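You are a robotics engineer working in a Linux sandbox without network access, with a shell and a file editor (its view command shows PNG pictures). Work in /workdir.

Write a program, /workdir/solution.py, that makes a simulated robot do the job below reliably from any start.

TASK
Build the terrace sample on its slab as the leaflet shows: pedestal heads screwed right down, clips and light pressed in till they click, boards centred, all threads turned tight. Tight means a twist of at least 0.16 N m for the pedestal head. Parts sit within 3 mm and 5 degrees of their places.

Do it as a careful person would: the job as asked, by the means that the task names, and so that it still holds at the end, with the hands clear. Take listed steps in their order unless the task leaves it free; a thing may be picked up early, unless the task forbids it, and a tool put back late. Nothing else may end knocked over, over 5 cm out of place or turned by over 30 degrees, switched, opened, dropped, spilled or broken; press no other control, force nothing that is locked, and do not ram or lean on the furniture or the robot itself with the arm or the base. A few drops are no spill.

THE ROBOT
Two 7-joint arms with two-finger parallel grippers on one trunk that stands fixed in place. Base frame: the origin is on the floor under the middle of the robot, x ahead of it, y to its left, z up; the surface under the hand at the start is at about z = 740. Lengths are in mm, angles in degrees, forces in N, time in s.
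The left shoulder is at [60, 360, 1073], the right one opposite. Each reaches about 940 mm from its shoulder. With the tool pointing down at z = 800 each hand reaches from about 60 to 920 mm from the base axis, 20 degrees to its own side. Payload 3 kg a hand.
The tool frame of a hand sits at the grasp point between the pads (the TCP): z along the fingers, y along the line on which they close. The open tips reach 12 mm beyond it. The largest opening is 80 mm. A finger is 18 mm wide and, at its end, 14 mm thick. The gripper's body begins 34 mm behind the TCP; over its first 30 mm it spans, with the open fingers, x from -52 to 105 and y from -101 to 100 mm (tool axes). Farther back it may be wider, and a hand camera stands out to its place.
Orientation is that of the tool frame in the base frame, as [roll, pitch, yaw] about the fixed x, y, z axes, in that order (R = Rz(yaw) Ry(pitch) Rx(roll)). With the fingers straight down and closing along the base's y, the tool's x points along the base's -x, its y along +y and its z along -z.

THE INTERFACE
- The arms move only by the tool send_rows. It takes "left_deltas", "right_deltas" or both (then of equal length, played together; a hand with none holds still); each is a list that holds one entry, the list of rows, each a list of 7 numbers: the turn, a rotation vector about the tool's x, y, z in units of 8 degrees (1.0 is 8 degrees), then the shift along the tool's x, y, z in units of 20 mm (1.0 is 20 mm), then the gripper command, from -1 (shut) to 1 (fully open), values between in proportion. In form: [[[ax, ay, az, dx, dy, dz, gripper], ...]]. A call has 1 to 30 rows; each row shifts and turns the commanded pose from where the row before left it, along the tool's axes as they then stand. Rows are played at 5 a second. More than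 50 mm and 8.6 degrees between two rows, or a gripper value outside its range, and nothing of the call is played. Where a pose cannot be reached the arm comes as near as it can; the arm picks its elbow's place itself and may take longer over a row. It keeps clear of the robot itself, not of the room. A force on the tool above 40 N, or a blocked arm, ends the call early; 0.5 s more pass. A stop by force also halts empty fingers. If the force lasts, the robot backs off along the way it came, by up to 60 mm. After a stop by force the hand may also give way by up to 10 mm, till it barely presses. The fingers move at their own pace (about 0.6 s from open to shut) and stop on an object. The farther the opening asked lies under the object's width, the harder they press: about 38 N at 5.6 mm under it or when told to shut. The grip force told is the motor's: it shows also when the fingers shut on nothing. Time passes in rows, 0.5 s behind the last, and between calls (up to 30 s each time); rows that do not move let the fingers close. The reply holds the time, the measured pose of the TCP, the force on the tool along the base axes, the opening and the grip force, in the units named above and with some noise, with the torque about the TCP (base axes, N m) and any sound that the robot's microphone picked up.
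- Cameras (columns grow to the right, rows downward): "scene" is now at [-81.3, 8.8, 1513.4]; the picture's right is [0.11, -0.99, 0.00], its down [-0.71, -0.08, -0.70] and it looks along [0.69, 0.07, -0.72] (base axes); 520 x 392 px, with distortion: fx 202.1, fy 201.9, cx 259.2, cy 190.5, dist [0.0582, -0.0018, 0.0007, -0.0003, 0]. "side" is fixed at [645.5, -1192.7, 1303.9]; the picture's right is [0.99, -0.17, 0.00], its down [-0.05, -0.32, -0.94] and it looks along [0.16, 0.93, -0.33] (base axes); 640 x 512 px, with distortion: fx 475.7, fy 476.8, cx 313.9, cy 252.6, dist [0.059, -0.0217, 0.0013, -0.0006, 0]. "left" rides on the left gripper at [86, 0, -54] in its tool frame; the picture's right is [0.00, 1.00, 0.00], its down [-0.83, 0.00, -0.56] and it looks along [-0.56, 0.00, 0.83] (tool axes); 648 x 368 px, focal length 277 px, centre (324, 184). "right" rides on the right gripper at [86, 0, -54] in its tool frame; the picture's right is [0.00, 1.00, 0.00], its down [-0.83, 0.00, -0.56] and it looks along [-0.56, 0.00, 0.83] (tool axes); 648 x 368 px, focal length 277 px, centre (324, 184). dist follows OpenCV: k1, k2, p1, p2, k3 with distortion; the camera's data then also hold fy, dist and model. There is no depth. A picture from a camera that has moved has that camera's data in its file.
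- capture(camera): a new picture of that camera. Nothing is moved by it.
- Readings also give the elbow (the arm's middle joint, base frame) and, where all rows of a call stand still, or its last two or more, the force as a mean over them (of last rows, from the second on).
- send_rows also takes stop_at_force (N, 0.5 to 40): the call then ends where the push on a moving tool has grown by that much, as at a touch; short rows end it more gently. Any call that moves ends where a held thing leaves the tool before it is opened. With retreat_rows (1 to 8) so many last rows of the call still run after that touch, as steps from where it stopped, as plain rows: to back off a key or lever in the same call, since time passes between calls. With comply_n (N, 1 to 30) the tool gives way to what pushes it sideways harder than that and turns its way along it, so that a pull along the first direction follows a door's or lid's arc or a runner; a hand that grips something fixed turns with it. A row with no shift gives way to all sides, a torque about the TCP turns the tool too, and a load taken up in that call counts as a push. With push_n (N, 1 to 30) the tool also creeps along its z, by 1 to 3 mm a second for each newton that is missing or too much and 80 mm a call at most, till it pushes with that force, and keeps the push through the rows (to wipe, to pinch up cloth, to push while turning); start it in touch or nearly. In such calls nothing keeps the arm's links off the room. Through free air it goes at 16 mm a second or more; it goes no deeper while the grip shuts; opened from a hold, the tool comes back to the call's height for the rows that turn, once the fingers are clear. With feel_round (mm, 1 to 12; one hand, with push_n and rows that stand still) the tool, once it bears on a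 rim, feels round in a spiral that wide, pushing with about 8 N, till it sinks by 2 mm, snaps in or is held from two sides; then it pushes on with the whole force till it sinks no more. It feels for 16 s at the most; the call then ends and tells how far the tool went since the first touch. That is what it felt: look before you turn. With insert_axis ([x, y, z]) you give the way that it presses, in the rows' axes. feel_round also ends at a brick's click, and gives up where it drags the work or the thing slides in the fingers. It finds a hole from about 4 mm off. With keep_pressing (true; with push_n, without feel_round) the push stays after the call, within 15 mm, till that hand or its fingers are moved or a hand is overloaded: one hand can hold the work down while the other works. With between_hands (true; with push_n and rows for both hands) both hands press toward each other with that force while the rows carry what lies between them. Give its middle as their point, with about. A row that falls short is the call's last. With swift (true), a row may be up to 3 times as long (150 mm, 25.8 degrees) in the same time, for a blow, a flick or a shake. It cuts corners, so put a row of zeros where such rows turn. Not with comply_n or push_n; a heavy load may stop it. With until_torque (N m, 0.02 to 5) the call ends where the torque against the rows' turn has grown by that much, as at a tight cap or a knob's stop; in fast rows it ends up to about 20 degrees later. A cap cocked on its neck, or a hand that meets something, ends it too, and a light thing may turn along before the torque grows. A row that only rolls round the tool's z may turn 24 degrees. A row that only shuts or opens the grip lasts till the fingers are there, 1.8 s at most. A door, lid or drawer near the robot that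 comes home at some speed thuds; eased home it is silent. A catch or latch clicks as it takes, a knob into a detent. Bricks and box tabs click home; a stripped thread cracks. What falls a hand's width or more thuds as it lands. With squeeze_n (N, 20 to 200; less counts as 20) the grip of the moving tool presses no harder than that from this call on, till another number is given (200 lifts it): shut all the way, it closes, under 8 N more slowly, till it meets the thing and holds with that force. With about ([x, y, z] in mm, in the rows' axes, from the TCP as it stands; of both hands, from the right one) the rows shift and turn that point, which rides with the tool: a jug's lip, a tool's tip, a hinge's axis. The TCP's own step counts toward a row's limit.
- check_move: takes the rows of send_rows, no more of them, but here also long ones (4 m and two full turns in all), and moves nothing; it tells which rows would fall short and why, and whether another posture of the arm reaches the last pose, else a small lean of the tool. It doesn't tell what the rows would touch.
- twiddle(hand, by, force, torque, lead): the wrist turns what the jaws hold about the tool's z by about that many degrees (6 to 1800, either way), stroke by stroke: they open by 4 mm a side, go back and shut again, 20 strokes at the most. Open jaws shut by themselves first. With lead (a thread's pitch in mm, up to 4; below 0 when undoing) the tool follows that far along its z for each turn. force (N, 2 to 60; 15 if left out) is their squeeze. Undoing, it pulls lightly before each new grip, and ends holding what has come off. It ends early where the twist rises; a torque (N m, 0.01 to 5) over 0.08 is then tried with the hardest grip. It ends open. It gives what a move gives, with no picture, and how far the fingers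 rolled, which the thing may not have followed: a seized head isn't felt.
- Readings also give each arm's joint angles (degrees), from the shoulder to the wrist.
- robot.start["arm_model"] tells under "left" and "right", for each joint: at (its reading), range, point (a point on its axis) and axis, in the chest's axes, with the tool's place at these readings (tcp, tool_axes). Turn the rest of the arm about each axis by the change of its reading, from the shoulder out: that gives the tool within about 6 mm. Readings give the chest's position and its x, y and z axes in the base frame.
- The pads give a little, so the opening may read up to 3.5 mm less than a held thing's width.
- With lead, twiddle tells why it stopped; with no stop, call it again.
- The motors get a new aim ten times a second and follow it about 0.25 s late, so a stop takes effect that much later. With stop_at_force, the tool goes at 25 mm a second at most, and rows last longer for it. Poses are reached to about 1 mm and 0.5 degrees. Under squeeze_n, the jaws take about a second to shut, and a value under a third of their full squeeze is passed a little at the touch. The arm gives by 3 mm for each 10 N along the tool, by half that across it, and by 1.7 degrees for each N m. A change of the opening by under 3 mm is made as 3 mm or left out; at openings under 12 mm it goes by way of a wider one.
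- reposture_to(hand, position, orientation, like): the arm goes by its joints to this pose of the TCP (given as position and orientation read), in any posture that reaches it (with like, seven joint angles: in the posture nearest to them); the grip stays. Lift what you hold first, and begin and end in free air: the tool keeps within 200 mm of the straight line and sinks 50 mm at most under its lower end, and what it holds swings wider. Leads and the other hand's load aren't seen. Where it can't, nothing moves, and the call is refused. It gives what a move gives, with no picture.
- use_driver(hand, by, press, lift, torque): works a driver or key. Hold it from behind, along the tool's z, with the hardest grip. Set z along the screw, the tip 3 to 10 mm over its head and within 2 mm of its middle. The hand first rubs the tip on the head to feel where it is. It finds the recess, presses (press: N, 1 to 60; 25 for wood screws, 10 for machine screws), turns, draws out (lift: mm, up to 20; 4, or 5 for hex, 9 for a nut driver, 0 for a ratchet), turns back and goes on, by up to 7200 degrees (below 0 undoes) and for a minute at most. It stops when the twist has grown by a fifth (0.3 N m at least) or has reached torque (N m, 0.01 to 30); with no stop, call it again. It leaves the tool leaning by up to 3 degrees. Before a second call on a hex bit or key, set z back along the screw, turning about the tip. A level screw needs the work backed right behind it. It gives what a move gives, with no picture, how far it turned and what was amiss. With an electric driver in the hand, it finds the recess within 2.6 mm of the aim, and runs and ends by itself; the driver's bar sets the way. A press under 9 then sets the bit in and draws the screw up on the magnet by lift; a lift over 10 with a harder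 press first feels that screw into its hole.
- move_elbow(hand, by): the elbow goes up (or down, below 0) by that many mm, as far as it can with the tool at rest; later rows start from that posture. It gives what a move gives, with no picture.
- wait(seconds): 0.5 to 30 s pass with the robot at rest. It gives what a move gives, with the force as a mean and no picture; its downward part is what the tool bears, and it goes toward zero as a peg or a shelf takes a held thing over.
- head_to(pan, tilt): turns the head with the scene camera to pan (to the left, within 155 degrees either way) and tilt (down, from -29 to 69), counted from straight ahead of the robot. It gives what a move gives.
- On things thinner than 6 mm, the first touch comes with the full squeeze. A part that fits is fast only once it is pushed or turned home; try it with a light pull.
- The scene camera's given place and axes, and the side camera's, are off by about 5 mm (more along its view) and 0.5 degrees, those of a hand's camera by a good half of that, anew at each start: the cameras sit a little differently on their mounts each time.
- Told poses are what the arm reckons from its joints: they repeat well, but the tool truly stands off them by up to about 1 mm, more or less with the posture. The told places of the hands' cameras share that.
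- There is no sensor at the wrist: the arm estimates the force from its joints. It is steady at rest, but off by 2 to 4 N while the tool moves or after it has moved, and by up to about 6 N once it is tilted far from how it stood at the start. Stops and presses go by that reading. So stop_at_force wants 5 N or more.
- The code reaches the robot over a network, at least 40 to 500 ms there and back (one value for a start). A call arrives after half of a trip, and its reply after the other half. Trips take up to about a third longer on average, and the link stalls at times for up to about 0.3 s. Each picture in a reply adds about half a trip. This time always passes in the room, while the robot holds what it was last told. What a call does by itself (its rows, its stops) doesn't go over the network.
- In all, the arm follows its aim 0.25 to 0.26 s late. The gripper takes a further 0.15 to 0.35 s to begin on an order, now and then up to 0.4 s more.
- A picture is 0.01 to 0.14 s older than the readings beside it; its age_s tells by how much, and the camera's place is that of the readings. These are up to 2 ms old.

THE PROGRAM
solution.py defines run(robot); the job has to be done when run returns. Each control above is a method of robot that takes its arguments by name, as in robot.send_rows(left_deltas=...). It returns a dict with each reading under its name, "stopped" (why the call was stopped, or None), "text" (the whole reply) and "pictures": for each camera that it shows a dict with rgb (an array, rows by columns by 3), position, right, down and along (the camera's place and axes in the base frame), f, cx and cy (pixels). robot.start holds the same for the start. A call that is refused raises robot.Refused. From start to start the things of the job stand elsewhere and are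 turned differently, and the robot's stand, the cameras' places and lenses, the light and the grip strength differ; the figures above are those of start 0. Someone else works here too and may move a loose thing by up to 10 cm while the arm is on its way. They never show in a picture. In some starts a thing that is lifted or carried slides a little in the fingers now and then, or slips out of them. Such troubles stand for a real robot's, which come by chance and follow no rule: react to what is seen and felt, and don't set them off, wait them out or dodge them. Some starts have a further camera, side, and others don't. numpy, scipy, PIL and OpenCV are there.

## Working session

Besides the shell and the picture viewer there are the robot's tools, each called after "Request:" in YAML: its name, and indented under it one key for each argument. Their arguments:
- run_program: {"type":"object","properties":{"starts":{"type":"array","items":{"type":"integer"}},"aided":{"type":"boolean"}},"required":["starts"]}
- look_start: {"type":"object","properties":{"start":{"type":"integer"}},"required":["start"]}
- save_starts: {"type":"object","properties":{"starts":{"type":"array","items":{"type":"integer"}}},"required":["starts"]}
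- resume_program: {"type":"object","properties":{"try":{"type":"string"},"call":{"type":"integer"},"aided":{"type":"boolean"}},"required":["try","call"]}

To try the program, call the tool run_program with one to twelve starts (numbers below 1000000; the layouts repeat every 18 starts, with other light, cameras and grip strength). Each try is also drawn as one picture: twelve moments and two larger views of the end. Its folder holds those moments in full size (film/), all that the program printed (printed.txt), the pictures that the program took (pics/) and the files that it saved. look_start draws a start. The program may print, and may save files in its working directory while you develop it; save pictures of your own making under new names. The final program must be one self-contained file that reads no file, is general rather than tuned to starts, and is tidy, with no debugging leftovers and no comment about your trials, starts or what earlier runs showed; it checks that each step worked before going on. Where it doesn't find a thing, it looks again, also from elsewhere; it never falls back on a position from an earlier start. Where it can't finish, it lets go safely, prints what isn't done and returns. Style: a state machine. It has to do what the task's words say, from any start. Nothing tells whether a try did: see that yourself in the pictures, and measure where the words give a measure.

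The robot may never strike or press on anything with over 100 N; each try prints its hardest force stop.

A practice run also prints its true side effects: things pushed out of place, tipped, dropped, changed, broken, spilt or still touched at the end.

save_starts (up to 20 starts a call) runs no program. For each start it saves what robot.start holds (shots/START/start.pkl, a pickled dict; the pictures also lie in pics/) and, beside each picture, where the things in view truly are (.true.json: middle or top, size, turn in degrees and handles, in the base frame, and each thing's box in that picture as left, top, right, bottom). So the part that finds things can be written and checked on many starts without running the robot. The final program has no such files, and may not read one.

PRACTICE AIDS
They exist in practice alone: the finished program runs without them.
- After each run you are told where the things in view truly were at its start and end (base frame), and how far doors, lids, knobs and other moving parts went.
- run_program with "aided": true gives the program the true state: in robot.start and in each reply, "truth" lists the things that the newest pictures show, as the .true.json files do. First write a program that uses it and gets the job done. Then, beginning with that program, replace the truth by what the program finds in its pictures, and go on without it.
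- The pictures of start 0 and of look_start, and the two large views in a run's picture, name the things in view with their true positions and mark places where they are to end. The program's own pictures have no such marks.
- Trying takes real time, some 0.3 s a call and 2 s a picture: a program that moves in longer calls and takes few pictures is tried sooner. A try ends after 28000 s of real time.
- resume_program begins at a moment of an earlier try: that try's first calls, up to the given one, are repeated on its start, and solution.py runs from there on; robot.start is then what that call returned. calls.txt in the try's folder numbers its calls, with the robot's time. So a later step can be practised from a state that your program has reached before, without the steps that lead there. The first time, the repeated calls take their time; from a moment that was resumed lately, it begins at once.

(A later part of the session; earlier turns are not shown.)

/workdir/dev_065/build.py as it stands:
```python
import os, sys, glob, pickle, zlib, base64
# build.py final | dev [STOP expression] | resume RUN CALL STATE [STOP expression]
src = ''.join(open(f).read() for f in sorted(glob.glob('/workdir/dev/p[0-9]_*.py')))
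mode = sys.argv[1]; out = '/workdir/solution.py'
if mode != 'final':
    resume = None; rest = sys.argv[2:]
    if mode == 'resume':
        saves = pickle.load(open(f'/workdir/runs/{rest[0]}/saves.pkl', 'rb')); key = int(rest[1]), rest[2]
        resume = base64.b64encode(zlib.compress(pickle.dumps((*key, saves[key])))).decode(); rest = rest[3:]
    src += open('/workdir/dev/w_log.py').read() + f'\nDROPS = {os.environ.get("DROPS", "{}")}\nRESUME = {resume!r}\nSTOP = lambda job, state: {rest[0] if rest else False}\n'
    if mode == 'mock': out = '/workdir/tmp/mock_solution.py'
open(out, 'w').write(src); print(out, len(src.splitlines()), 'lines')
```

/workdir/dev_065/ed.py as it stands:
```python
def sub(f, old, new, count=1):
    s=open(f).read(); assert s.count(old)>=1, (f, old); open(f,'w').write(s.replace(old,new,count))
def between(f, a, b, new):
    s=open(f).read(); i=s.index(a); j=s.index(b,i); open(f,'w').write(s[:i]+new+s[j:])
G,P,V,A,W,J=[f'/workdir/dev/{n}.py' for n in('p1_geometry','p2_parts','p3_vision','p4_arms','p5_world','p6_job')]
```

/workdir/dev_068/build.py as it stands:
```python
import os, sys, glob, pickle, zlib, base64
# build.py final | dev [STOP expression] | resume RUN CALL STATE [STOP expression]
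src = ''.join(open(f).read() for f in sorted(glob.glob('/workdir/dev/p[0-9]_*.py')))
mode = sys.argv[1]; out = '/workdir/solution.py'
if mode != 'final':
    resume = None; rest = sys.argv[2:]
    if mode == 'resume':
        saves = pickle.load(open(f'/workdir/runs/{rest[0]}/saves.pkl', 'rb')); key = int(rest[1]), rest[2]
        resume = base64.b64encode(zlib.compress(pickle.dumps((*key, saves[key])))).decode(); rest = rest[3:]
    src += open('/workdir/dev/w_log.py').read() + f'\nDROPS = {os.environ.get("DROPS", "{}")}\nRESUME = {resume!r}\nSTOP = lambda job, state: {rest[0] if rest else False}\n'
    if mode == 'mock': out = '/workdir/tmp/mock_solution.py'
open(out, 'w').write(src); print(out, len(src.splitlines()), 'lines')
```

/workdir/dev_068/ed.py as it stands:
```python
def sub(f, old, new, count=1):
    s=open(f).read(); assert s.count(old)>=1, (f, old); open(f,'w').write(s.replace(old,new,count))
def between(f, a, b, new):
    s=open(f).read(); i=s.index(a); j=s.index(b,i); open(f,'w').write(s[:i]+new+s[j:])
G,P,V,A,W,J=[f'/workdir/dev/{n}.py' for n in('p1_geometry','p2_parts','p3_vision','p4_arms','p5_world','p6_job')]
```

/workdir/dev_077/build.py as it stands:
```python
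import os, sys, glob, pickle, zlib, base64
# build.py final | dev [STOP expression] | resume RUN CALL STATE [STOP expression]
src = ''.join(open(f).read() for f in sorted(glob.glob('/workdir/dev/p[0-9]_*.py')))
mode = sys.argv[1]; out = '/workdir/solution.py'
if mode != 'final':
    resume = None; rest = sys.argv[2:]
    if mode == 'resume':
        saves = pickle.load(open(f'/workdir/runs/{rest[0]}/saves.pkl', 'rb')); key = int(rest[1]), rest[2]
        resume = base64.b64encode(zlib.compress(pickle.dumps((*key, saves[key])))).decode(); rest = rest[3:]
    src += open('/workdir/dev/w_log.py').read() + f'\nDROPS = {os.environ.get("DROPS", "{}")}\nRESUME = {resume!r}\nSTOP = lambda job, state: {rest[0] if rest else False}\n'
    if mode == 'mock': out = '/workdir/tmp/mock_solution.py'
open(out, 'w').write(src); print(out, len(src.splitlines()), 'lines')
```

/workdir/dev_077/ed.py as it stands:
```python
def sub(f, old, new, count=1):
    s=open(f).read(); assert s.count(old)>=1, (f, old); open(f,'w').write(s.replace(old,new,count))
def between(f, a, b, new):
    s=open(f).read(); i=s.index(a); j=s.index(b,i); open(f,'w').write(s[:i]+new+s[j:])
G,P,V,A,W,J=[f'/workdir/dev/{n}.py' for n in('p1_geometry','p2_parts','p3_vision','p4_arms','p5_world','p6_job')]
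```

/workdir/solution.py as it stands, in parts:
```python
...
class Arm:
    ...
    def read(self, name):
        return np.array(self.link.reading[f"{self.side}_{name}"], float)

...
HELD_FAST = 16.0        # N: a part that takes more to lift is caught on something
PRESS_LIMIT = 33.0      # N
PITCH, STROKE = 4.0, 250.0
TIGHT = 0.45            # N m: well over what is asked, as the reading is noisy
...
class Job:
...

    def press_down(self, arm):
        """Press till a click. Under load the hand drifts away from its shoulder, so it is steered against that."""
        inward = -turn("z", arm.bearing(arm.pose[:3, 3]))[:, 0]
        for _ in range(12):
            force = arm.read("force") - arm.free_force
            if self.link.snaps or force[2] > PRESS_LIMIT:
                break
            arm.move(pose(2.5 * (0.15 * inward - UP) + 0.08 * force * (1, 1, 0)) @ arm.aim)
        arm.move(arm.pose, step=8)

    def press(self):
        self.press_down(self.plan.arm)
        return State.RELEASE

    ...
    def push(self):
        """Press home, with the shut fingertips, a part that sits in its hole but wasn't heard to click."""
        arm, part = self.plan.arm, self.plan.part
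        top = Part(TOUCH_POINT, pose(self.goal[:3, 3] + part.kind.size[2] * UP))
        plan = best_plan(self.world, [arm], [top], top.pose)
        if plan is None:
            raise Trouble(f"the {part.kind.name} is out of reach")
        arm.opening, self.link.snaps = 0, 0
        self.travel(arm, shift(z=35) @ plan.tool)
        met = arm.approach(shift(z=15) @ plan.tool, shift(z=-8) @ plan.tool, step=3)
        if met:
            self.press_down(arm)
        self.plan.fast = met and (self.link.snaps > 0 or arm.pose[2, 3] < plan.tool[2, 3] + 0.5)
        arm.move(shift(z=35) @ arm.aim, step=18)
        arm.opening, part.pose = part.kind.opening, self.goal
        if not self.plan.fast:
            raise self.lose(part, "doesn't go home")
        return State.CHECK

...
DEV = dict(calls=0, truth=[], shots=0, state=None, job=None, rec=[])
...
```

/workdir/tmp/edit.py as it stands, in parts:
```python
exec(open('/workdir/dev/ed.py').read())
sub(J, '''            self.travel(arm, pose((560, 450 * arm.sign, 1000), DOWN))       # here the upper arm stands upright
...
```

```bash
cd /workdir && python3 - <<'E'
exec(open('/workdir/dev/ed.py').read())
sub(J,"PRESS_LIMIT = 33.0      # N\n","PRESS_LIMIT = 29.0      # N, on a held part, which may slide in the fingers\nPUSH_LIMIT = 33.0       # N, with the fingertips on its top\n")
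sub(J,"def press_down(self, arm):","def press_down(self, arm, limit):")
sub(J,"force[2] > PRESS_LIMIT:","force[2] > limit:")
sub(J,"self.press_down(self.plan.arm)","self.press_down(self.plan.arm, PRESS_LIMIT)")
sub(J,"self.press_down(arm)","self.press_down(arm, PUSH_LIMIT)")
E
python3 dev/build.py final && cat > dev/lint.py <<'E'
import ast, re, builtins, symtable
s=open('/workdir/solution.py').read(); t=ast.parse(s)
names=set()
for n in ast.walk(t):
    if isinstance(n,(ast.FunctionDef,ast.ClassDef)): names.add(n.name)
    if isinstance(n,(ast.Import,ast.ImportFrom)): names|={a.asname or a.name for a in n.names}
top=symtable.symtable(s,'s','exec'); G={x.get_name() for x in top.get_symbols() if x.is_assigned() or x.is_imported()}
print('unused:',[n for n in names|G if len(re.findall(r'\b'+n+r'\b',s,re.I))<2])
def walk(tb):
    for x in tb.get_symbols():
        if x.is_global() and x.get_name() not in G and not hasattr(builtins,x.get_name()): print('undefined',tb.get_name(),x.get_name())
    for c in tb.get_children(): walk(c)
walk(top); print('long:',[i+1 for i,l in enumerate(s.splitlines()) if len(l)>125]); print('words:',re.findall(r'open\(|truth|pickle|practice|DEV',s))
E
python3 dev/lint.py; cp solution.py solution_079.py; rm -rf dev_079; cp -r dev dev_079
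```

```text
/workdir/solution.py 2043 lines
unused: []
undefined top self
long: []
words: []
```

Request:
run_program:
  starts: [312,313,314,315,316,317,318,319,320,321,329,346]

```text
start 312: the program ran to its end; ended at 1044 s after 602 calls; force stops 0; side effects: none; picture: runs/079_start312/film.png
truly, at the start (base frame, mm): pedestal slab middle [754.0, 62.0, 766.0], turned -92.0 degrees; joist pad middle [711.0, -299.0, 744.0], turned -80.0 degrees; joist pad middle [590.0, -365.0, 744.0], turned -87.0 degrees; joist pad middle [802.0, -291.0, 744.0], turned -95.0 degrees; joist pad middle [798.0, -388.0, 744.0], turned -120.0 degrees; aluminium joist middle [851.0, 410.0, 752.0], turned -1.0 degrees; aluminium joist middle [891.0, -260.0, 752.0], turned -18.0 degrees; reeded teak board middle [572.0, 361.0, 750.0], turned -91.0 degrees; drilled teak board middle [761.0, 358.0, 750.0], turned -93.0 degrees; reeded teak board middle [663.0, 391.0, 750.0], turned -96.0 degrees; pedestal head middle [696.0, -130.0, 766.0], turned -101.0 degrees; pedestal head middle [689.0, -224.0, 766.0], turned -86.0 degrees; pedestal head middle [795.0, -122.0, 766.0], turned -86.0 degrees; pedestal head middle [793.0, -215.0, 766.0], turned -94.0 degrees; board clip middle [568.0, -135.0, 754.0], turned -95.0 degrees; board clip middle [564.0, -183.0, 754.0], turned -95.0 degrees
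truly, at the end (base frame, mm): pedestal slab middle [737.0, 60.0, 766.0], turned -92.0 degrees; joist pad middle [652.0, 143.0, 807.0], turned -52.0 degrees; joist pad middle [645.0, -17.0, 807.0], turned -75.0 degrees; joist pad middle [827.0, 135.0, 807.0], turned -53.0 degrees; joist pad middle [821.0, -24.0, 807.0], turned -93.0 degrees; aluminium joist middle [739.0, 139.0, 823.0], turned 88.0 degrees; aluminium joist middle [733.0, -20.0, 823.0], turned -92.0 degrees; reeded teak board middle [801.0, 57.0, 846.0], turned -92.0 degrees; drilled teak board middle [736.0, 60.0, 846.0], turned -92.0 degrees; reeded teak board middle [670.0, 63.0, 846.0], turned -92.0 degrees; pedestal head middle [828.0, 136.0, 804.0], turned -59.0 degrees; pedestal head middle [652.0, 143.0, 804.0], turned -47.0 degrees; pedestal head middle [646.0, -17.0, 804.0], turned -70.0 degrees; pedestal head middle [821.0, -24.0, 804.0], turned -68.0 degrees; marker light middle [736.0, 60.0, 858.0], turned -67.0 degrees; clip holder middle [586.0, -218.0, 746.0], turned -95.0 degrees

start 313: the program ran to its end; ended at 996 s after 605 calls; force stops 0; side effects: none; picture: runs/079_start313/film.png
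truly, at the start (base frame, mm): pedestal slab middle [739.0, 76.0, 766.0], turned -96.0 degrees; joist pad middle [696.0, -296.0, 744.0], turned -94.0 degrees; joist pad middle [715.0, -360.0, 744.0], turned -83.0 degrees; joist pad middle [778.0, -292.0, 744.0], turned -88.0 degrees; joist pad middle [841.0, -385.0, 744.0], turned -87.0 degrees; aluminium joist middle [861.0, 418.0, 752.0], turned -13.0 degrees; aluminium joist middle [864.0, -239.0, 752.0], turned 0.0 degrees; reeded teak board middle [571.0, 381.0, 750.0], turned -88.0 degrees; drilled teak board middle [756.0, 368.0, 750.0], turned -89.0 degrees; reeded teak board middle [671.0, 393.0, 750.0], turned -89.0 degrees; pedestal head middle [701.0, -142.0, 766.0], turned -97.0 degrees; pedestal head middle [714.0, -224.0, 766.0], turned -85.0 degrees; pedestal head middle [780.0, -120.0, 766.0], turned -83.0 degrees; pedestal head middle [795.0, -220.0, 766.0], turned -95.0 degrees; board clip middle [589.0, -151.0, 754.0], turned -93.0 degrees; board clip middle [586.0, -199.0, 754.0], turned -93.0 degrees
truly, at the end (base frame, mm): pedestal slab middle [720.0, 73.0, 766.0], turned -96.0 degrees; joist pad middle [798.0, -16.0, 807.0], turned -100.0 degrees; joist pad middle [641.0, 162.0, 807.0], turned -30.0 degrees; joist pad middle [816.0, 142.0, 807.0], turned -64.0 degrees; joist pad middle [624.0, 4.0, 807.0], turned -63.0 degrees; aluminium joist middle [729.0, 151.0, 823.0], turned 84.0 degrees; aluminium joist middle [711.0, -6.0, 823.0], turned -96.0 degrees; reeded teak board middle [785.0, 65.0, 846.0], turned -96.0 degrees; drilled teak board middle [719.0, 73.0, 846.0], turned -96.0 degrees; reeded teak board middle [654.0, 80.0, 846.0], turned -96.0 degrees; pedestal head middle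 [817.0, 142.0, 804.0], turned -74.0 degrees; pedestal head middle [642.0, 162.0, 804.0], turned -35.0 degrees; pedestal head middle [624.0, 3.0, 804.0], turned -60.0 degrees; pedestal head middle [799.0, -17.0, 804.0], turned -54.0 degrees; board clip middle [729.0, 151.0, 837.0], turned -67.0 degrees; board clip middle [711.0, -6.0, 837.0], turned -84.0 degrees
GRASP: a finger met something beside the joist
SIGHT: the joist isn't where it was

start 314: the program ran to its end; ended at 1162 s after 640 calls; force stops 0; side effects: none; picture: runs/079_start314/film.png
truly, at the start (base frame, mm): pedestal slab middle [726.0, 75.0, 766.0], turned -94.0 degrees; joist pad middle [708.0, -270.0, 744.0], turned -76.0 degrees; joist pad middle [677.0, -352.0, 744.0], turned -105.0 degrees; joist pad middle [770.0, -277.0, 744.0], turned -87.0 degrees; joist pad middle [826.0, -401.0, 744.0], turned -58.0 degrees; aluminium joist middle [860.0, 387.0, 752.0], turned 4.0 degrees; aluminium joist middle [891.0, -251.0, 752.0], turned -25.0 degrees; reeded teak board middle [583.0, 381.0, 750.0], turned -83.0 degrees; drilled teak board middle [761.0, 362.0, 750.0], turned -88.0 degrees; reeded teak board middle [680.0, 365.0, 750.0], turned -90.0 degrees; pedestal head middle [713.0, -126.0, 766.0], turned -91.0 degrees; pedestal head middle [712.0, -195.0, 766.0], turned -93.0 degrees; pedestal head middle [789.0, -124.0, 766.0], turned -89.0 degrees; pedestal head middle [785.0, -203.0, 766.0], turned -86.0 degrees; board clip middle [564.0, -124.0, 754.0], turned -85.0 degrees; board clip middle [568.0, -171.0, 754.0], turned -85.0 degrees
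truly, at the end (base frame, mm): pedestal slab middle [709.0, 71.0, 766.0], turned -96.0 degrees; joist pad middle [805.0, 140.0, 807.0], turned -38.0 degrees; joist pad middle [612.0, 2.0, 807.0], turned -67.0 degrees; joist pad middle [630.0, 159.0, 807.0], turned -49.0 degrees; joist pad middle [787.0, -19.0, 807.0], turned -34.0 degrees; aluminium joist middle [717.0, 149.0, 823.0], turned 84.0 degrees; aluminium joist middle [699.0, -9.0, 823.0], turned -97.0 degrees; reeded teak board middle [773.0, 64.0, 846.0], turned -96.0 degrees; drilled teak board middle [708.0, 71.0, 846.0], turned -96.0 degrees; reeded teak board middle [642.0, 77.0, 846.0], turned -96.0 degrees; pedestal head middle [805.0, 140.0, 804.0], turned -52.0 degrees; pedestal head middle [630.0, 160.0, 804.0], turned -43.0 degrees; pedestal head middle [613.0, 1.0, 804.0], turned -96.0 degrees; pedestal head middle [787.0, -19.0, 804.0], turned -59.0 degrees; board clip middle [765.0, -16.0, 837.0], turned -77.0 degrees; board clip middle [699.0, -9.0, 837.0], turned -62.0 degrees
SIGHT: the pad isn't where it was
SIGHT: the pad isn't where it was
CHECK: the board isn't centred

start 315: the program ran to its end; ended at 954 s after 597 calls; force stops 0; side effects: none; picture: runs/079_start315/film.png
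truly, at the start (base frame, mm): pedestal slab middle [716.0, 63.0, 766.0], turned -98.0 degrees; joist pad middle [698.0, -282.0, 744.0], turned -91.0 degrees; joist pad middle [642.0, -376.0, 744.0], turned -79.0 degrees; joist pad middle [768.0, -291.0, 744.0], turned -100.0 degrees; joist pad middle [725.0, -383.0, 744.0], turned -104.0 degrees; aluminium joist middle [842.0, 392.0, 752.0], turned 2.0 degrees; aluminium joist middle [876.0, -261.0, 752.0], turned 10.0 degrees; reeded teak board middle [568.0, 372.0, 750.0], turned -92.0 degrees; drilled teak board middle [766.0, 364.0, 750.0], turned -90.0 degrees; reeded teak board middle [660.0, 359.0, 750.0], turned -95.0 degrees; pedestal head middle [715.0, -144.0, 766.0], turned -90.0 degrees; pedestal head middle [693.0, -217.0, 766.0], turned -95.0 degrees; pedestal head middle [794.0, -133.0, 766.0], turned -87.0 degrees; pedestal head middle [769.0, -219.0, 766.0], turned -85.0 degrees; board clip middle [566.0, -148.0, 754.0], turned -86.0 degrees; board clip middle [569.0, -196.0, 754.0], turned -86.0 degrees
truly, at the end (base frame, mm): pedestal slab middle [696.0, 63.0, 766.0], turned -99.0 degrees; joist pad middle [621.0, 155.0, 807.0], turned -55.0 degrees; joist pad middle [596.0, -3.0, 807.0], turned -42.0 degrees; joist pad middle [794.0, 129.0, 807.0], turned -64.0 degrees; joist pad middle [770.0, -30.0, 807.0], turned -67.0 degrees; aluminium joist middle [707.0, 141.0, 823.0], turned 81.0 degrees; aluminium joist middle [684.0, -16.0, 823.0], turned -99.0 degrees; reeded teak board middle [761.0, 52.0, 846.0], turned -99.0 degrees; drilled teak board middle [695.0, 63.0, 846.0], turned -98.0 degrees; reeded teak board middle [630.0, 74.0, 846.0], turned -99.0 degrees; pedestal head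 middle [795.0, 129.0, 804.0], turned -57.0 degrees; pedestal head middle [621.0, 155.0, 804.0], turned -41.0 degrees; pedestal head middle [596.0, -3.0, 804.0], turned -84.0 degrees; pedestal head middle [770.0, -30.0, 804.0], turned -52.0 degrees; board clip middle [749.0, -26.0, 837.0], turned -65.0 degrees; marker light middle [695.0, 63.0, 858.0], turned -64.0 degrees
CARRY: the board left the fingers

start 316: the program ran to its end; ended at 1234 s after 589 calls; force stops 0; side effects: none; picture: runs/079_start316/film.png
truly, at the start (base frame, mm): pedestal slab middle [741.0, 61.0, 766.0], turned -90.0 degrees; joist pad middle [714.0, -294.0, 744.0], turned -119.0 degrees; joist pad middle [672.0, -397.0, 744.0], turned -99.0 degrees; joist pad middle [792.0, -296.0, 744.0], turned -94.0 degrees; joist pad middle [757.0, -364.0, 744.0], turned -92.0 degrees; aluminium joist middle [903.0, 398.0, 752.0], turned -22.0 degrees; aluminium joist middle [863.0, -245.0, 752.0], turned -3.0 degrees; reeded teak board middle [584.0, 403.0, 750.0], turned -88.0 degrees; drilled teak board middle [764.0, 342.0, 750.0], turned -88.0 degrees; reeded teak board middle [671.0, 341.0, 750.0], turned -93.0 degrees; pedestal head middle [700.0, -125.0, 766.0], turned -84.0 degrees; pedestal head middle [702.0, -206.0, 766.0], turned -101.0 degrees; pedestal head middle [795.0, -144.0, 766.0], turned -89.0 degrees; pedestal head middle [776.0, -221.0, 766.0], turned -88.0 degrees; board clip middle [588.0, -127.0, 754.0], turned -93.0 degrees; board clip middle [586.0, -175.0, 754.0], turned -93.0 degrees
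truly, at the end (base frame, mm): pedestal slab middle [721.0, 60.0, 766.0], turned -91.0 degrees; joist pad middle [633.0, 141.0, 807.0], turned -89.0 degrees; joist pad middle [807.0, -21.0, 807.0], turned -69.0 degrees; joist pad middle [809.0, 140.0, 807.0], turned -49.0 degrees; joist pad middle [632.0, -19.0, 807.0], turned -48.0 degrees; aluminium joist middle [721.0, 139.0, 823.0], turned -91.0 degrees; aluminium joist middle [719.0, -19.0, 823.0], turned -91.0 degrees; reeded teak board middle [655.0, 61.0, 846.0], turned -91.0 degrees; drilled teak board middle [720.0, 61.0, 846.0], turned -90.0 degrees; reeded teak board middle [786.0, 59.0, 846.0], turned -91.0 degrees; pedestal head middle [810.0, 139.0, 804.0], turned -55.0 degrees; pedestal head middle [808.0, -21.0, 804.0], turned -69.0 degrees; pedestal head middle [634.0, 141.0, 804.0], turned -63.0 degrees; pedestal head middle [632.0, -19.0, 804.0], turned -36.0 degrees; board clip middle [787.0, 139.0, 837.0], turned -61.0 degrees; board clip middle [721.0, 139.0, 837.0], turned -76.0 degrees
SIGHT: the head isn't where it was

start 317: the program ran to its end; ended at 967 s after 591 calls; force stops 0; side effects: none; picture: runs/079_start317/film.png
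truly, at the start (base frame, mm): pedestal slab middle [744.0, 54.0, 766.0], turned -93.0 degrees; joist pad middle [696.0, -276.0, 744.0], turned -91.0 degrees; joist pad middle [643.0, -363.0, 744.0], turned -100.0 degrees; joist pad middle [715.0, -336.0, 744.0], turned -93.0 degrees; joist pad middle [782.0, -392.0, 744.0], turned -102.0 degrees; aluminium joist middle [852.0, 416.0, 752.0], turned -9.0 degrees; aluminium joist middle [855.0, -253.0, 752.0], turned 4.0 degrees; reeded teak board middle [570.0, 384.0, 750.0], turned -90.0 degrees; drilled teak board middle [763.0, 349.0, 750.0], turned -90.0 degrees; reeded teak board middle [661.0, 358.0, 750.0], turned -96.0 degrees; pedestal head middle [690.0, -134.0, 766.0], turned -99.0 degrees; pedestal head middle [709.0, -211.0, 766.0], turned -87.0 degrees; pedestal head middle [780.0, -143.0, 766.0], turned -84.0 degrees; pedestal head middle [785.0, -213.0, 766.0], turned -90.0 degrees; board clip middle [574.0, -135.0, 754.0], turned -96.0 degrees; board clip middle [569.0, -182.0, 754.0], turned -96.0 degrees
truly, at the end (base frame, mm): pedestal slab middle [724.0, 51.0, 766.0], turned -94.0 degrees; joist pad middle [817.0, 124.0, 807.0], turned -79.0 degrees; joist pad middle [630.0, -22.0, 807.0], turned -44.0 degrees; joist pad middle [642.0, 136.0, 807.0], turned -51.0 degrees; joist pad middle [806.0, -35.0, 807.0], turned -75.0 degrees; aluminium joist middle [729.0, 130.0, 823.0], turned 86.0 degrees; aluminium joist middle [718.0, -28.0, 823.0], turned -94.0 degrees; reeded teak board middle [789.0, 47.0, 846.0], turned -94.0 degrees; drilled teak board middle [723.0, 51.0, 846.0], turned -94.0 degrees; reeded teak board middle [658.0, 56.0, 846.0], turned -94.0 degrees; pedestal head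 middle [818.0, 124.0, 804.0], turned -70.0 degrees; pedestal head middle [806.0, -36.0, 804.0], turned -58.0 degrees; pedestal head middle [642.0, 137.0, 804.0], turned -60.0 degrees; pedestal head middle [631.0, -23.0, 804.0], turned -52.0 degrees; board clip middle [795.0, 125.0, 837.0], turned -70.0 degrees; board clip middle [729.0, 130.0, 837.0], turned -70.0 degrees

start 318: the program ran to its end; ended at 1002 s after 628 calls; force stops 0; side effects: none; picture: runs/079_start318/film.png
truly, at the start (base frame, mm): pedestal slab middle [708.0, 80.0, 766.0], turned -90.0 degrees; joist pad middle [710.0, -301.0, 744.0], turned -92.0 degrees; joist pad middle [673.0, -395.0, 744.0], turned -59.0 degrees; joist pad middle [796.0, -290.0, 744.0], turned -81.0 degrees; joist pad middle [814.0, -389.0, 744.0], turned -103.0 degrees; aluminium joist middle [837.0, 334.0, 752.0], turned 1.0 degrees; aluminium joist middle [898.0, -222.0, 752.0], turned 10.0 degrees; reeded teak board middle [586.0, 417.0, 750.0], turned -95.0 degrees; drilled teak board middle [759.0, 401.0, 750.0], turned -87.0 degrees; reeded teak board middle [675.0, 379.0, 750.0], turned -90.0 degrees; pedestal head middle [710.0, -113.0, 766.0], turned -86.0 degrees; pedestal head middle [711.0, -186.0, 766.0], turned -92.0 degrees; pedestal head middle [783.0, -133.0, 766.0], turned -84.0 degrees; pedestal head middle [819.0, -222.0, 766.0], turned -90.0 degrees; board clip middle [594.0, -143.0, 754.0], turned -94.0 degrees; board clip middle [590.0, -191.0, 754.0], turned -94.0 degrees
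truly, at the end (base frame, mm): pedestal slab middle [691.0, 79.0, 766.0], turned -91.0 degrees; joist pad middle [600.0, 1.0, 807.0], turned -53.0 degrees; joist pad middle [776.0, -3.0, 807.0], turned -30.0 degrees; joist pad middle [779.0, 157.0, 807.0], turned -37.0 degrees; joist pad middle [604.0, 160.0, 807.0], turned -59.0 degrees; aluminium joist middle [691.0, 158.0, 823.0], turned 89.0 degrees; aluminium joist middle [688.0, 0.0, 823.0], turned -91.0 degrees; reeded teak board middle [624.0, 80.0, 846.0], turned -91.0 degrees; drilled teak board middle [689.0, 80.0, 846.0], turned -91.0 degrees; reeded teak board middle [755.0, 78.0, 846.0], turned -91.0 degrees; pedestal head middle [780.0, 157.0, 804.0], turned -57.0 degrees; pedestal head middle [777.0, -3.0, 804.0], turned -67.0 degrees; pedestal head middle [604.0, 161.0, 804.0], turned -53.0 degrees; pedestal head middle [601.0, 1.0, 804.0], turned -46.0 degrees; board clip middle [691.0, 158.0, 837.0], turned -79.0 degrees; board clip middle [688.0, 0.0, 837.0], turned -80.0 degrees
LOWER: the board doesn't go into its place

start 319: the program ran to its end; ended at 2161 s after 1025 calls; force stops 0; side effects: terrace clip3 on the floor; picture: runs/079_start319/film.png
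truly, at the start (base frame, mm): pedestal slab middle [734.0, 69.0, 766.0], turned -84.0 degrees; joist pad middle [712.0, -292.0, 744.0], turned -94.0 degrees; joist pad middle [656.0, -385.0, 744.0], turned -123.0 degrees; joist pad middle [775.0, -284.0, 744.0], turned -89.0 degrees; joist pad middle [777.0, -356.0, 744.0], turned -112.0 degrees; aluminium joist middle [878.0, 374.0, 752.0], turned 0.0 degrees; aluminium joist middle [877.0, -267.0, 752.0], turned 16.0 degrees; reeded teak board middle [595.0, 398.0, 750.0], turned -85.0 degrees; drilled teak board middle [804.0, 363.0, 750.0], turned -95.0 degrees; reeded teak board middle [709.0, 402.0, 750.0], turned -94.0 degrees; pedestal head middle [717.0, -144.0, 766.0], turned -91.0 degrees; pedestal head middle [693.0, -219.0, 766.0], turned -92.0 degrees; pedestal head middle [788.0, -140.0, 766.0], turned -89.0 degrees; pedestal head middle [785.0, -213.0, 766.0], turned -90.0 degrees; board clip middle [580.0, -142.0, 754.0], turned -91.0 degrees; board clip middle [579.0, -190.0, 754.0], turned -91.0 degrees
truly, at the end (base frame, mm): pedestal slab middle [664.0, 68.0, 766.0], turned -85.0 degrees; joist pad middle [569.0, 140.0, 807.0], turned -59.0 degrees; joist pad middle [745.0, 156.0, 807.0], turned -103.0 degrees; joist pad middle [759.0, -4.0, 807.0], turned -62.0 degrees; joist pad middle [584.0, -20.0, 807.0], turned -89.0 degrees; aluminium joist middle [657.0, 148.0, 823.0], turned 95.0 degrees; aluminium joist middle [672.0, -11.0, 823.0], turned -84.0 degrees; reeded teak board middle [595.0, 398.0, 750.0], turned -85.0 degrees; drilled teak board middle [804.0, 363.0, 750.0], turned -95.0 degrees; reeded teak board middle [709.0, 402.0, 750.0], turned -94.0 degrees; pedestal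 head middle [745.0, 156.0, 804.0], turned -68.0 degrees; pedestal head middle [759.0, -4.0, 804.0], turned -56.0 degrees; pedestal head middle [584.0, -19.0, 804.0], turned -57.0 degrees; pedestal head middle [569.0, 140.0, 804.0], turned -73.0 degrees; board clip middle [723.0, 155.0, 837.0], turned -69.0 degrees; board clip middle [657.0, 148.0, 837.0], turned -70.0 degrees
CARRY: the clip left the fingers
FIND_FALLEN: no clip is to be seen
FIND_FALLEN: no clip is to be seen
FIND_FALLEN: no clip is to be seen
FIND_FALLEN: no clip is to be seen
Not done: clip, board, board, drilled board, light

start 320: the program ran to its end; ended at 1134 s after 619 calls; force stops 1, the hardest at 40 N; side effects: none; picture: runs/079_start320/film.png
truly, at the start (base frame, mm): pedestal slab middle [742.0, 54.0, 766.0], turned -92.0 degrees; joist pad middle [696.0, -280.0, 744.0], turned -87.0 degrees; joist pad middle [645.0, -391.0, 744.0], turned -86.0 degrees; joist pad middle [784.0, -299.0, 744.0], turned -87.0 degrees; joist pad middle [815.0, -406.0, 744.0], turned -98.0 degrees; aluminium joist middle [837.0, 334.0, 752.0], turned -1.0 degrees; aluminium joist middle [887.0, -251.0, 752.0], turned -11.0 degrees; reeded teak board middle [578.0, 396.0, 750.0], turned -90.0 degrees; drilled teak board middle [765.0, 371.0, 750.0], turned -92.0 degrees; reeded teak board middle [653.0, 341.0, 750.0], turned -90.0 degrees; pedestal head middle [706.0, -138.0, 766.0], turned -76.0 degrees; pedestal head middle [693.0, -213.0, 766.0], turned -94.0 degrees; pedestal head middle [790.0, -131.0, 766.0], turned -99.0 degrees; pedestal head middle [776.0, -220.0, 766.0], turned -81.0 degrees; board clip middle [554.0, -138.0, 754.0], turned -80.0 degrees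; board clip middle [562.0, -186.0, 754.0], turned -80.0 degrees
truly, at the end (base frame, mm): pedestal slab middle [722.0, 51.0, 766.0], turned -94.0 degrees; joist pad middle [638.0, 136.0, 807.0], turned -45.0 degrees; joist pad middle [628.0, -23.0, 807.0], turned -61.0 degrees; joist pad middle [804.0, -34.0, 807.0], turned -70.0 degrees; aluminium joist middle [726.0, 131.0, 823.0], turned 86.0 degrees; aluminium joist middle [716.0, -27.0, 823.0], turned -94.0 degrees; reeded teak board middle [786.0, 47.0, 846.0], turned -94.0 degrees; drilled teak board middle [720.0, 53.0, 846.0], turned -94.0 degrees; reeded teak board middle [655.0, 56.0, 846.0], turned -93.0 degrees; pedestal head middle [814.0, 126.0, 804.0], turned -56.0 degrees; pedestal head middle [639.0, 137.0, 804.0], turned -58.0 degrees; pedestal head middle [629.0, -23.0, 804.0], turned -87.0 degrees; pedestal head middle [804.0, -34.0, 804.0], turned -55.0 degrees; marker light middle [720.0, 53.0, 858.0], turned -53.0 degrees; clip holder middle [591.0, -213.0, 746.0], turned -80.0 degrees
PRESS: the right arm was stopped: stopped in row 1 (right hand): the force on the tool passed its limit at 40 N (the readings are from after the stop); the commanded pose is now the measured one
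GRASP: the left arm was stopped: stopped in row 4 (left hand): the held thing left the tool; the commanded pose is now the measured one

start 321: the program ran to its end; ended at 1091 s after 613 calls; force stops 1, the hardest at 40 N; side effects: none; picture: runs/079_start321/film.png
truly, at the start (base frame, mm): pedestal slab middle [748.0, 60.0, 766.0], turned -87.0 degrees; joist pad middle [697.0, -296.0, 744.0], turned -113.0 degrees; joist pad middle [680.0, -396.0, 744.0], turned -116.0 degrees; joist pad middle [796.0, -280.0, 744.0], turned -91.0 degrees; joist pad middle [782.0, -349.0, 744.0], turned -54.0 degrees; aluminium joist middle [865.0, 399.0, 752.0], turned 8.0 degrees; aluminium joist middle [884.0, -267.0, 752.0], turned 12.0 degrees; reeded teak board middle [583.0, 390.0, 750.0], turned -87.0 degrees; drilled teak board middle [772.0, 367.0, 750.0], turned -95.0 degrees; reeded teak board middle [676.0, 385.0, 750.0], turned -85.0 degrees; pedestal head middle [710.0, -131.0, 766.0], turned -79.0 degrees; pedestal head middle [705.0, -223.0, 766.0], turned -98.0 degrees; pedestal head middle [786.0, -125.0, 766.0], turned -90.0 degrees; pedestal head middle [791.0, -214.0, 766.0], turned -93.0 degrees; board clip middle [564.0, -120.0, 754.0], turned -89.0 degrees; board clip middle [565.0, -168.0, 754.0], turned -89.0 degrees
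truly, at the end (base frame, mm): pedestal slab middle [729.0, 59.0, 766.0], turned -89.0 degrees; joist pad middle [639.0, 137.0, 807.0], turned -83.0 degrees; joist pad middle [815.0, 140.0, 807.0], turned -90.0 degrees; joist pad middle [817.0, -20.0, 807.0], turned -75.0 degrees; joist pad middle [641.0, -22.0, 807.0], turned -24.0 degrees; aluminium joist middle [727.0, 138.0, 823.0], turned 91.0 degrees; aluminium joist middle [729.0, -20.0, 823.0], turned -89.0 degrees; reeded teak board middle [662.0, 58.0, 846.0], turned -89.0 degrees; drilled teak board middle [728.0, 59.0, 846.0], turned -89.0 degrees; reeded teak board middle [793.0, 60.0, 846.0], turned -89.0 degrees; pedestal head middle [816.0, 140.0, 804.0], turned -79.0 degrees; pedestal head middle [640.0, 138.0, 804.0], turned -57.0 degrees; pedestal head middle [642.0, -22.0, 804.0], turned -73.0 degrees; pedestal head middle [818.0, -20.0, 804.0], turned -63.0 degrees; board clip middle [661.0, 137.0, 837.0], turned -73.0 degrees; board clip middle [795.0, -19.0, 837.0], turned -88.0 degrees
PRESS: the right arm was stopped: stopped in row 1 (right hand): the force on the tool passed its limit at 40 N (the readings are from after the stop); the commanded pose is now the measured one
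GRASP: the left arm was stopped: stopped in row 4 (left hand): the held thing left the tool; the commanded pose is now the measured one
CARRY: the drilled board left the fingers

start 329: the program ran to its end; ended at 1026 s after 620 calls; force stops 0; side effects: none; picture: runs/079_start329/film.png
truly, at the start (base frame, mm): pedestal slab middle [738.0, 57.0, 766.0], turned -89.0 degrees; joist pad middle [689.0, -286.0, 744.0], turned -85.0 degrees; joist pad middle [593.0, -388.0, 744.0], turned -77.0 degrees; joist pad middle [754.0, -299.0, 744.0], turned -84.0 degrees; joist pad middle [685.0, -358.0, 744.0], turned -105.0 degrees; aluminium joist middle [941.0, 368.0, 752.0], turned -36.0 degrees; aluminium joist middle [855.0, -242.0, 752.0], turned 1.0 degrees; reeded teak board middle [566.0, 365.0, 750.0], turned -90.0 degrees; drilled teak board middle [784.0, 333.0, 750.0], turned -84.0 degrees; reeded teak board middle [643.0, 390.0, 750.0], turned -88.0 degrees; pedestal head middle [710.0, -123.0, 766.0], turned -92.0 degrees; pedestal head middle [694.0, -217.0, 766.0], turned -85.0 degrees; pedestal head middle [788.0, -133.0, 766.0], turned -88.0 degrees; pedestal head middle [781.0, -219.0, 766.0], turned -94.0 degrees; board clip middle [576.0, -122.0, 754.0], turned -88.0 degrees; board clip middle [577.0, -170.0, 754.0], turned -88.0 degrees
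truly, at the end (base frame, mm): pedestal slab middle [719.0, 56.0, 766.0], turned -91.0 degrees; joist pad middle [807.0, 135.0, 807.0], turned -41.0 degrees; joist pad middle [805.0, -25.0, 807.0], turned -48.0 degrees; joist pad middle [632.0, 137.0, 807.0], turned -54.0 degrees; joist pad middle [629.0, -23.0, 807.0], turned -61.0 degrees; aluminium joist middle [719.0, 135.0, 823.0], turned -91.0 degrees; aluminium joist middle [717.0, -23.0, 823.0], turned -91.0 degrees; reeded teak board middle [783.0, 55.0, 846.0], turned -91.0 degrees; drilled teak board middle [718.0, 56.0, 846.0], turned -91.0 degrees; reeded teak board middle [652.0, 58.0, 846.0], turned -91.0 degrees; pedestal head middle [808.0, 135.0, 804.0], turned -57.0 degrees; pedestal head middle [632.0, 137.0, 804.0], turned -41.0 degrees; pedestal head middle [629.0, -23.0, 804.0], turned -65.0 degrees; pedestal head middle [805.0, -25.0, 804.0], turned -63.0 degrees; board clip middle [653.0, 136.0, 837.0], turned -73.0 degrees; board clip middle [719.0, 135.0, 837.0], turned -74.0 degrees
LOWER: the board doesn't go into its place

start 346: the program ran to its end; ended at 1150 s after 628 calls; force stops 0; side effects: none; picture: runs/079_start346/film.png
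truly, at the start (base frame, mm): pedestal slab middle [740.0, 82.0, 766.0], turned -87.0 degrees; joist pad middle [721.0, -293.0, 744.0], turned -93.0 degrees; joist pad middle [590.0, -385.0, 744.0], turned -94.0 degrees; joist pad middle [780.0, -290.0, 744.0], turned -90.0 degrees; joist pad middle [668.0, -393.0, 744.0], turned -84.0 degrees; aluminium joist middle [857.0, 349.0, 752.0], turned -8.0 degrees; aluminium joist middle [931.0, -218.0, 752.0], turned 16.0 degrees; reeded teak board middle [584.0, 406.0, 750.0], turned -92.0 degrees; drilled teak board middle [770.0, 370.0, 750.0], turned -90.0 degrees; reeded teak board middle [686.0, 388.0, 750.0], turned -89.0 degrees; pedestal head middle [702.0, -142.0, 766.0], turned -85.0 degrees; pedestal head middle [704.0, -221.0, 766.0], turned -98.0 degrees; pedestal head middle [787.0, -137.0, 766.0], turned -86.0 degrees; pedestal head middle [789.0, -223.0, 766.0], turned -94.0 degrees; board clip middle [571.0, -155.0, 754.0], turned -87.0 degrees; board clip middle [574.0, -203.0, 754.0], turned -87.0 degrees
truly, at the end (base frame, mm): pedestal slab middle [720.0, 83.0, 766.0], turned -88.0 degrees; joist pad middle [629.0, 159.0, 807.0], turned -61.0 degrees; joist pad middle [635.0, 1.0, 807.0], turned -77.0 degrees; joist pad middle [804.0, 166.0, 807.0], turned -43.0 degrees; joist pad middle [810.0, 7.0, 807.0], turned -51.0 degrees; aluminium joist middle [716.0, 162.0, 823.0], turned 92.0 degrees; aluminium joist middle [722.0, 4.0, 823.0], turned -88.0 degrees; reeded teak board middle [654.0, 82.0, 846.0], turned -88.0 degrees; drilled teak board middle [719.0, 82.0, 846.0], turned -88.0 degrees; reeded teak board middle [785.0, 86.0, 846.0], turned -88.0 degrees; pedestal head middle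 [805.0, 166.0, 804.0], turned -55.0 degrees; pedestal head middle [629.0, 160.0, 804.0], turned -48.0 degrees; pedestal head middle [635.0, 0.0, 804.0], turned -57.0 degrees; pedestal head middle [811.0, 7.0, 804.0], turned -64.0 degrees; marker light middle [719.0, 82.0, 858.0], turned -56.0 degrees; clip holder middle [600.0, -234.0, 746.0], turned -87.0 degrees
```

```bash
cd /workdir && cmp solution.py solution_079.py && echo same && wc solution.py && python3 dev/ends.py 079 && ls && cat dev/ends.py
```

```text
same
  2043  12466 103139 solution.py
__pycache__
dev
dev_012
dev_013
dev_021
dev_026
dev_030
dev_039
dev_041
dev_046
dev_052
dev_058
dev_065
dev_068
dev_077
dev_079
pics
runs
shots
solution.py
solution_036.py
solution_039.py
solution_041.py
solution_046.py
solution_058.py
solution_065.py
solution_068.py
solution_077.py
solution_079.py
start0
tmp
"""ends.py RUNPREFIX: montage of the last hand pictures of each try -> tmp/v.png"""
import sys, glob, cv2, numpy as np
tiles=[]
for d in sorted(glob.glob(f'/workdir/runs/{sys.argv[1]}_start*')):
    f=sorted(glob.glob(d+'/pics/*.png')+glob.glob(d+'/pics/*.jpg'))[-1]
    im=cv2.imread(f)[40:340,124:524]
    cv2.putText(im,d.split('start')[-1],(4,20),0,0.7,(0,255,255),2); tiles.append(im)
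while len(tiles)%4: tiles.append(0*tiles[0])
cv2.imwrite('/workdir/tmp/v.png',np.vstack([np.hstack(tiles[i:i+4]) for i in range(0,len(tiles),4)]))
```

View /workdir/tmp/v.png

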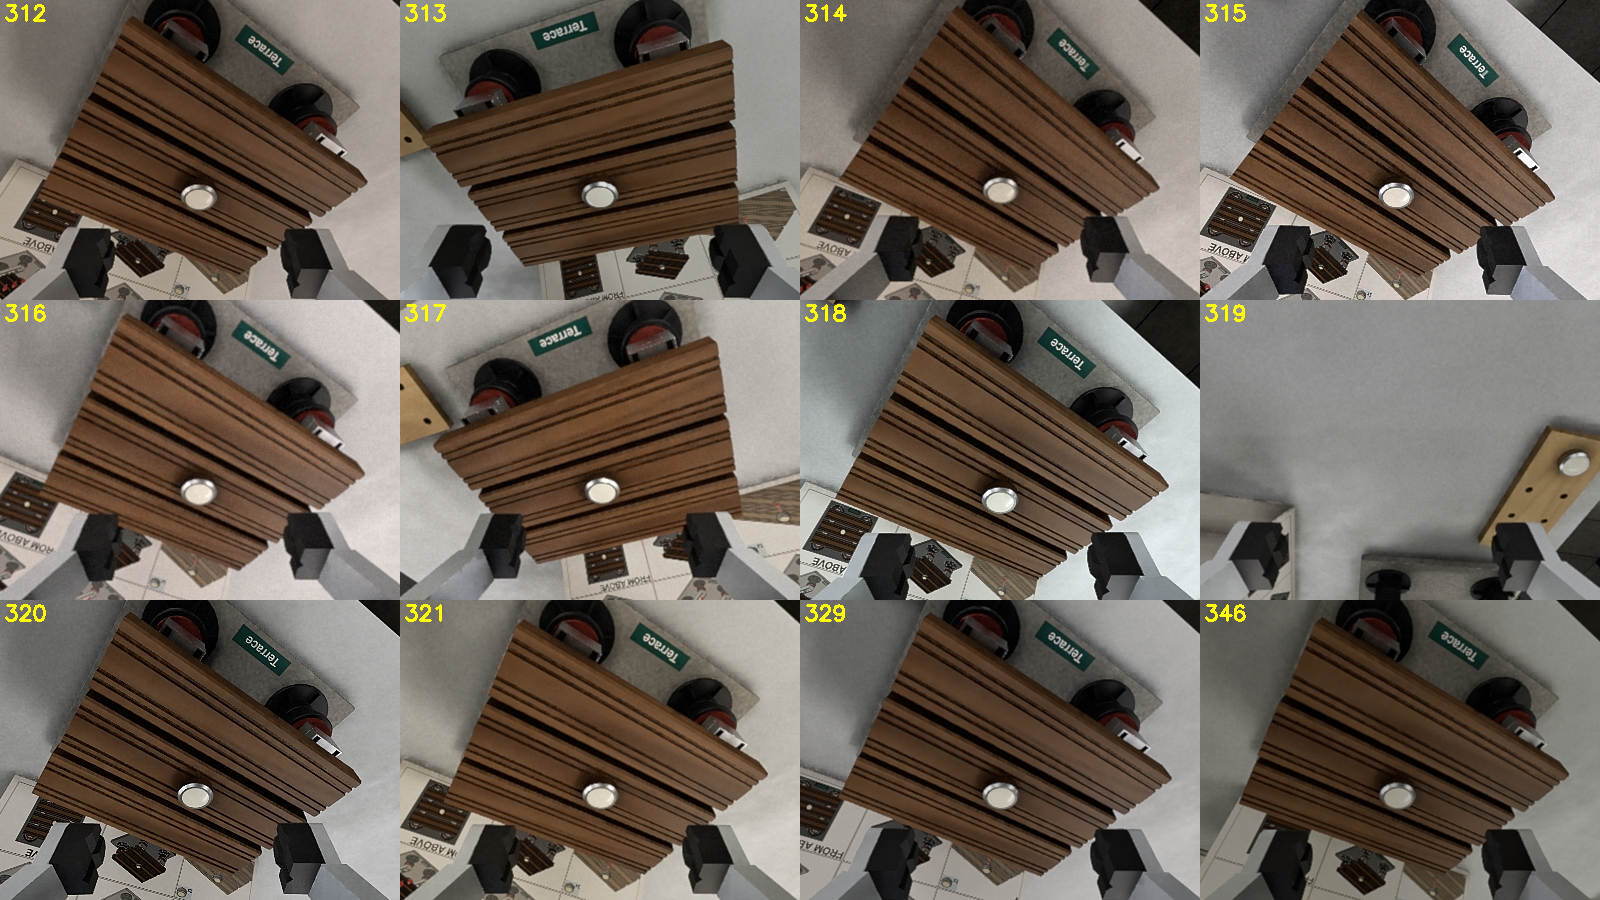

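```bash
cd /workdir && d=$(ls -d runs/079_start319*) && ls $d && cat $d/printed.txt | tail -30 && wc -l $d/calls.txt && ls $d/film && ls $d/pics | tail -30
```

```text
calls.txt
film
film.png
pics
printed.txt
solution.py
CARRY: the clip left the fingers
FIND_FALLEN: no clip is to be seen
FIND_FALLEN: no clip is to be seen
FIND_FALLEN: no clip is to be seen
FIND_FALLEN: no clip is to be seen
Not done: clip, board, board, drilled board, light
1025 runs/079_start319/calls.txt
00_0s.png
01_66s.png
02_119s.png
03_192s.png
04_312s.png
05_475s.png
06_766s.png
07_949s.png
08_1168s.png
09_1438s.png
10_1775s.png
11_2161s.png
965_left.json
965_left.png
967_left.json
967_left.png
969_left.json
969_left.png
977_right.json
977_right.png
979_right.json
979_right.png
981_right.json
981_right.png
983_right.json
983_right.png
985_right.json
985_right.png
987_right.json
987_right.png
989_right.json
989_right.png
991_right.json
991_right.png
993_right.json
993_right.png
995_right.json
995_right.png
997_right.json
997_right.png
999_right.json
999_right.png
```

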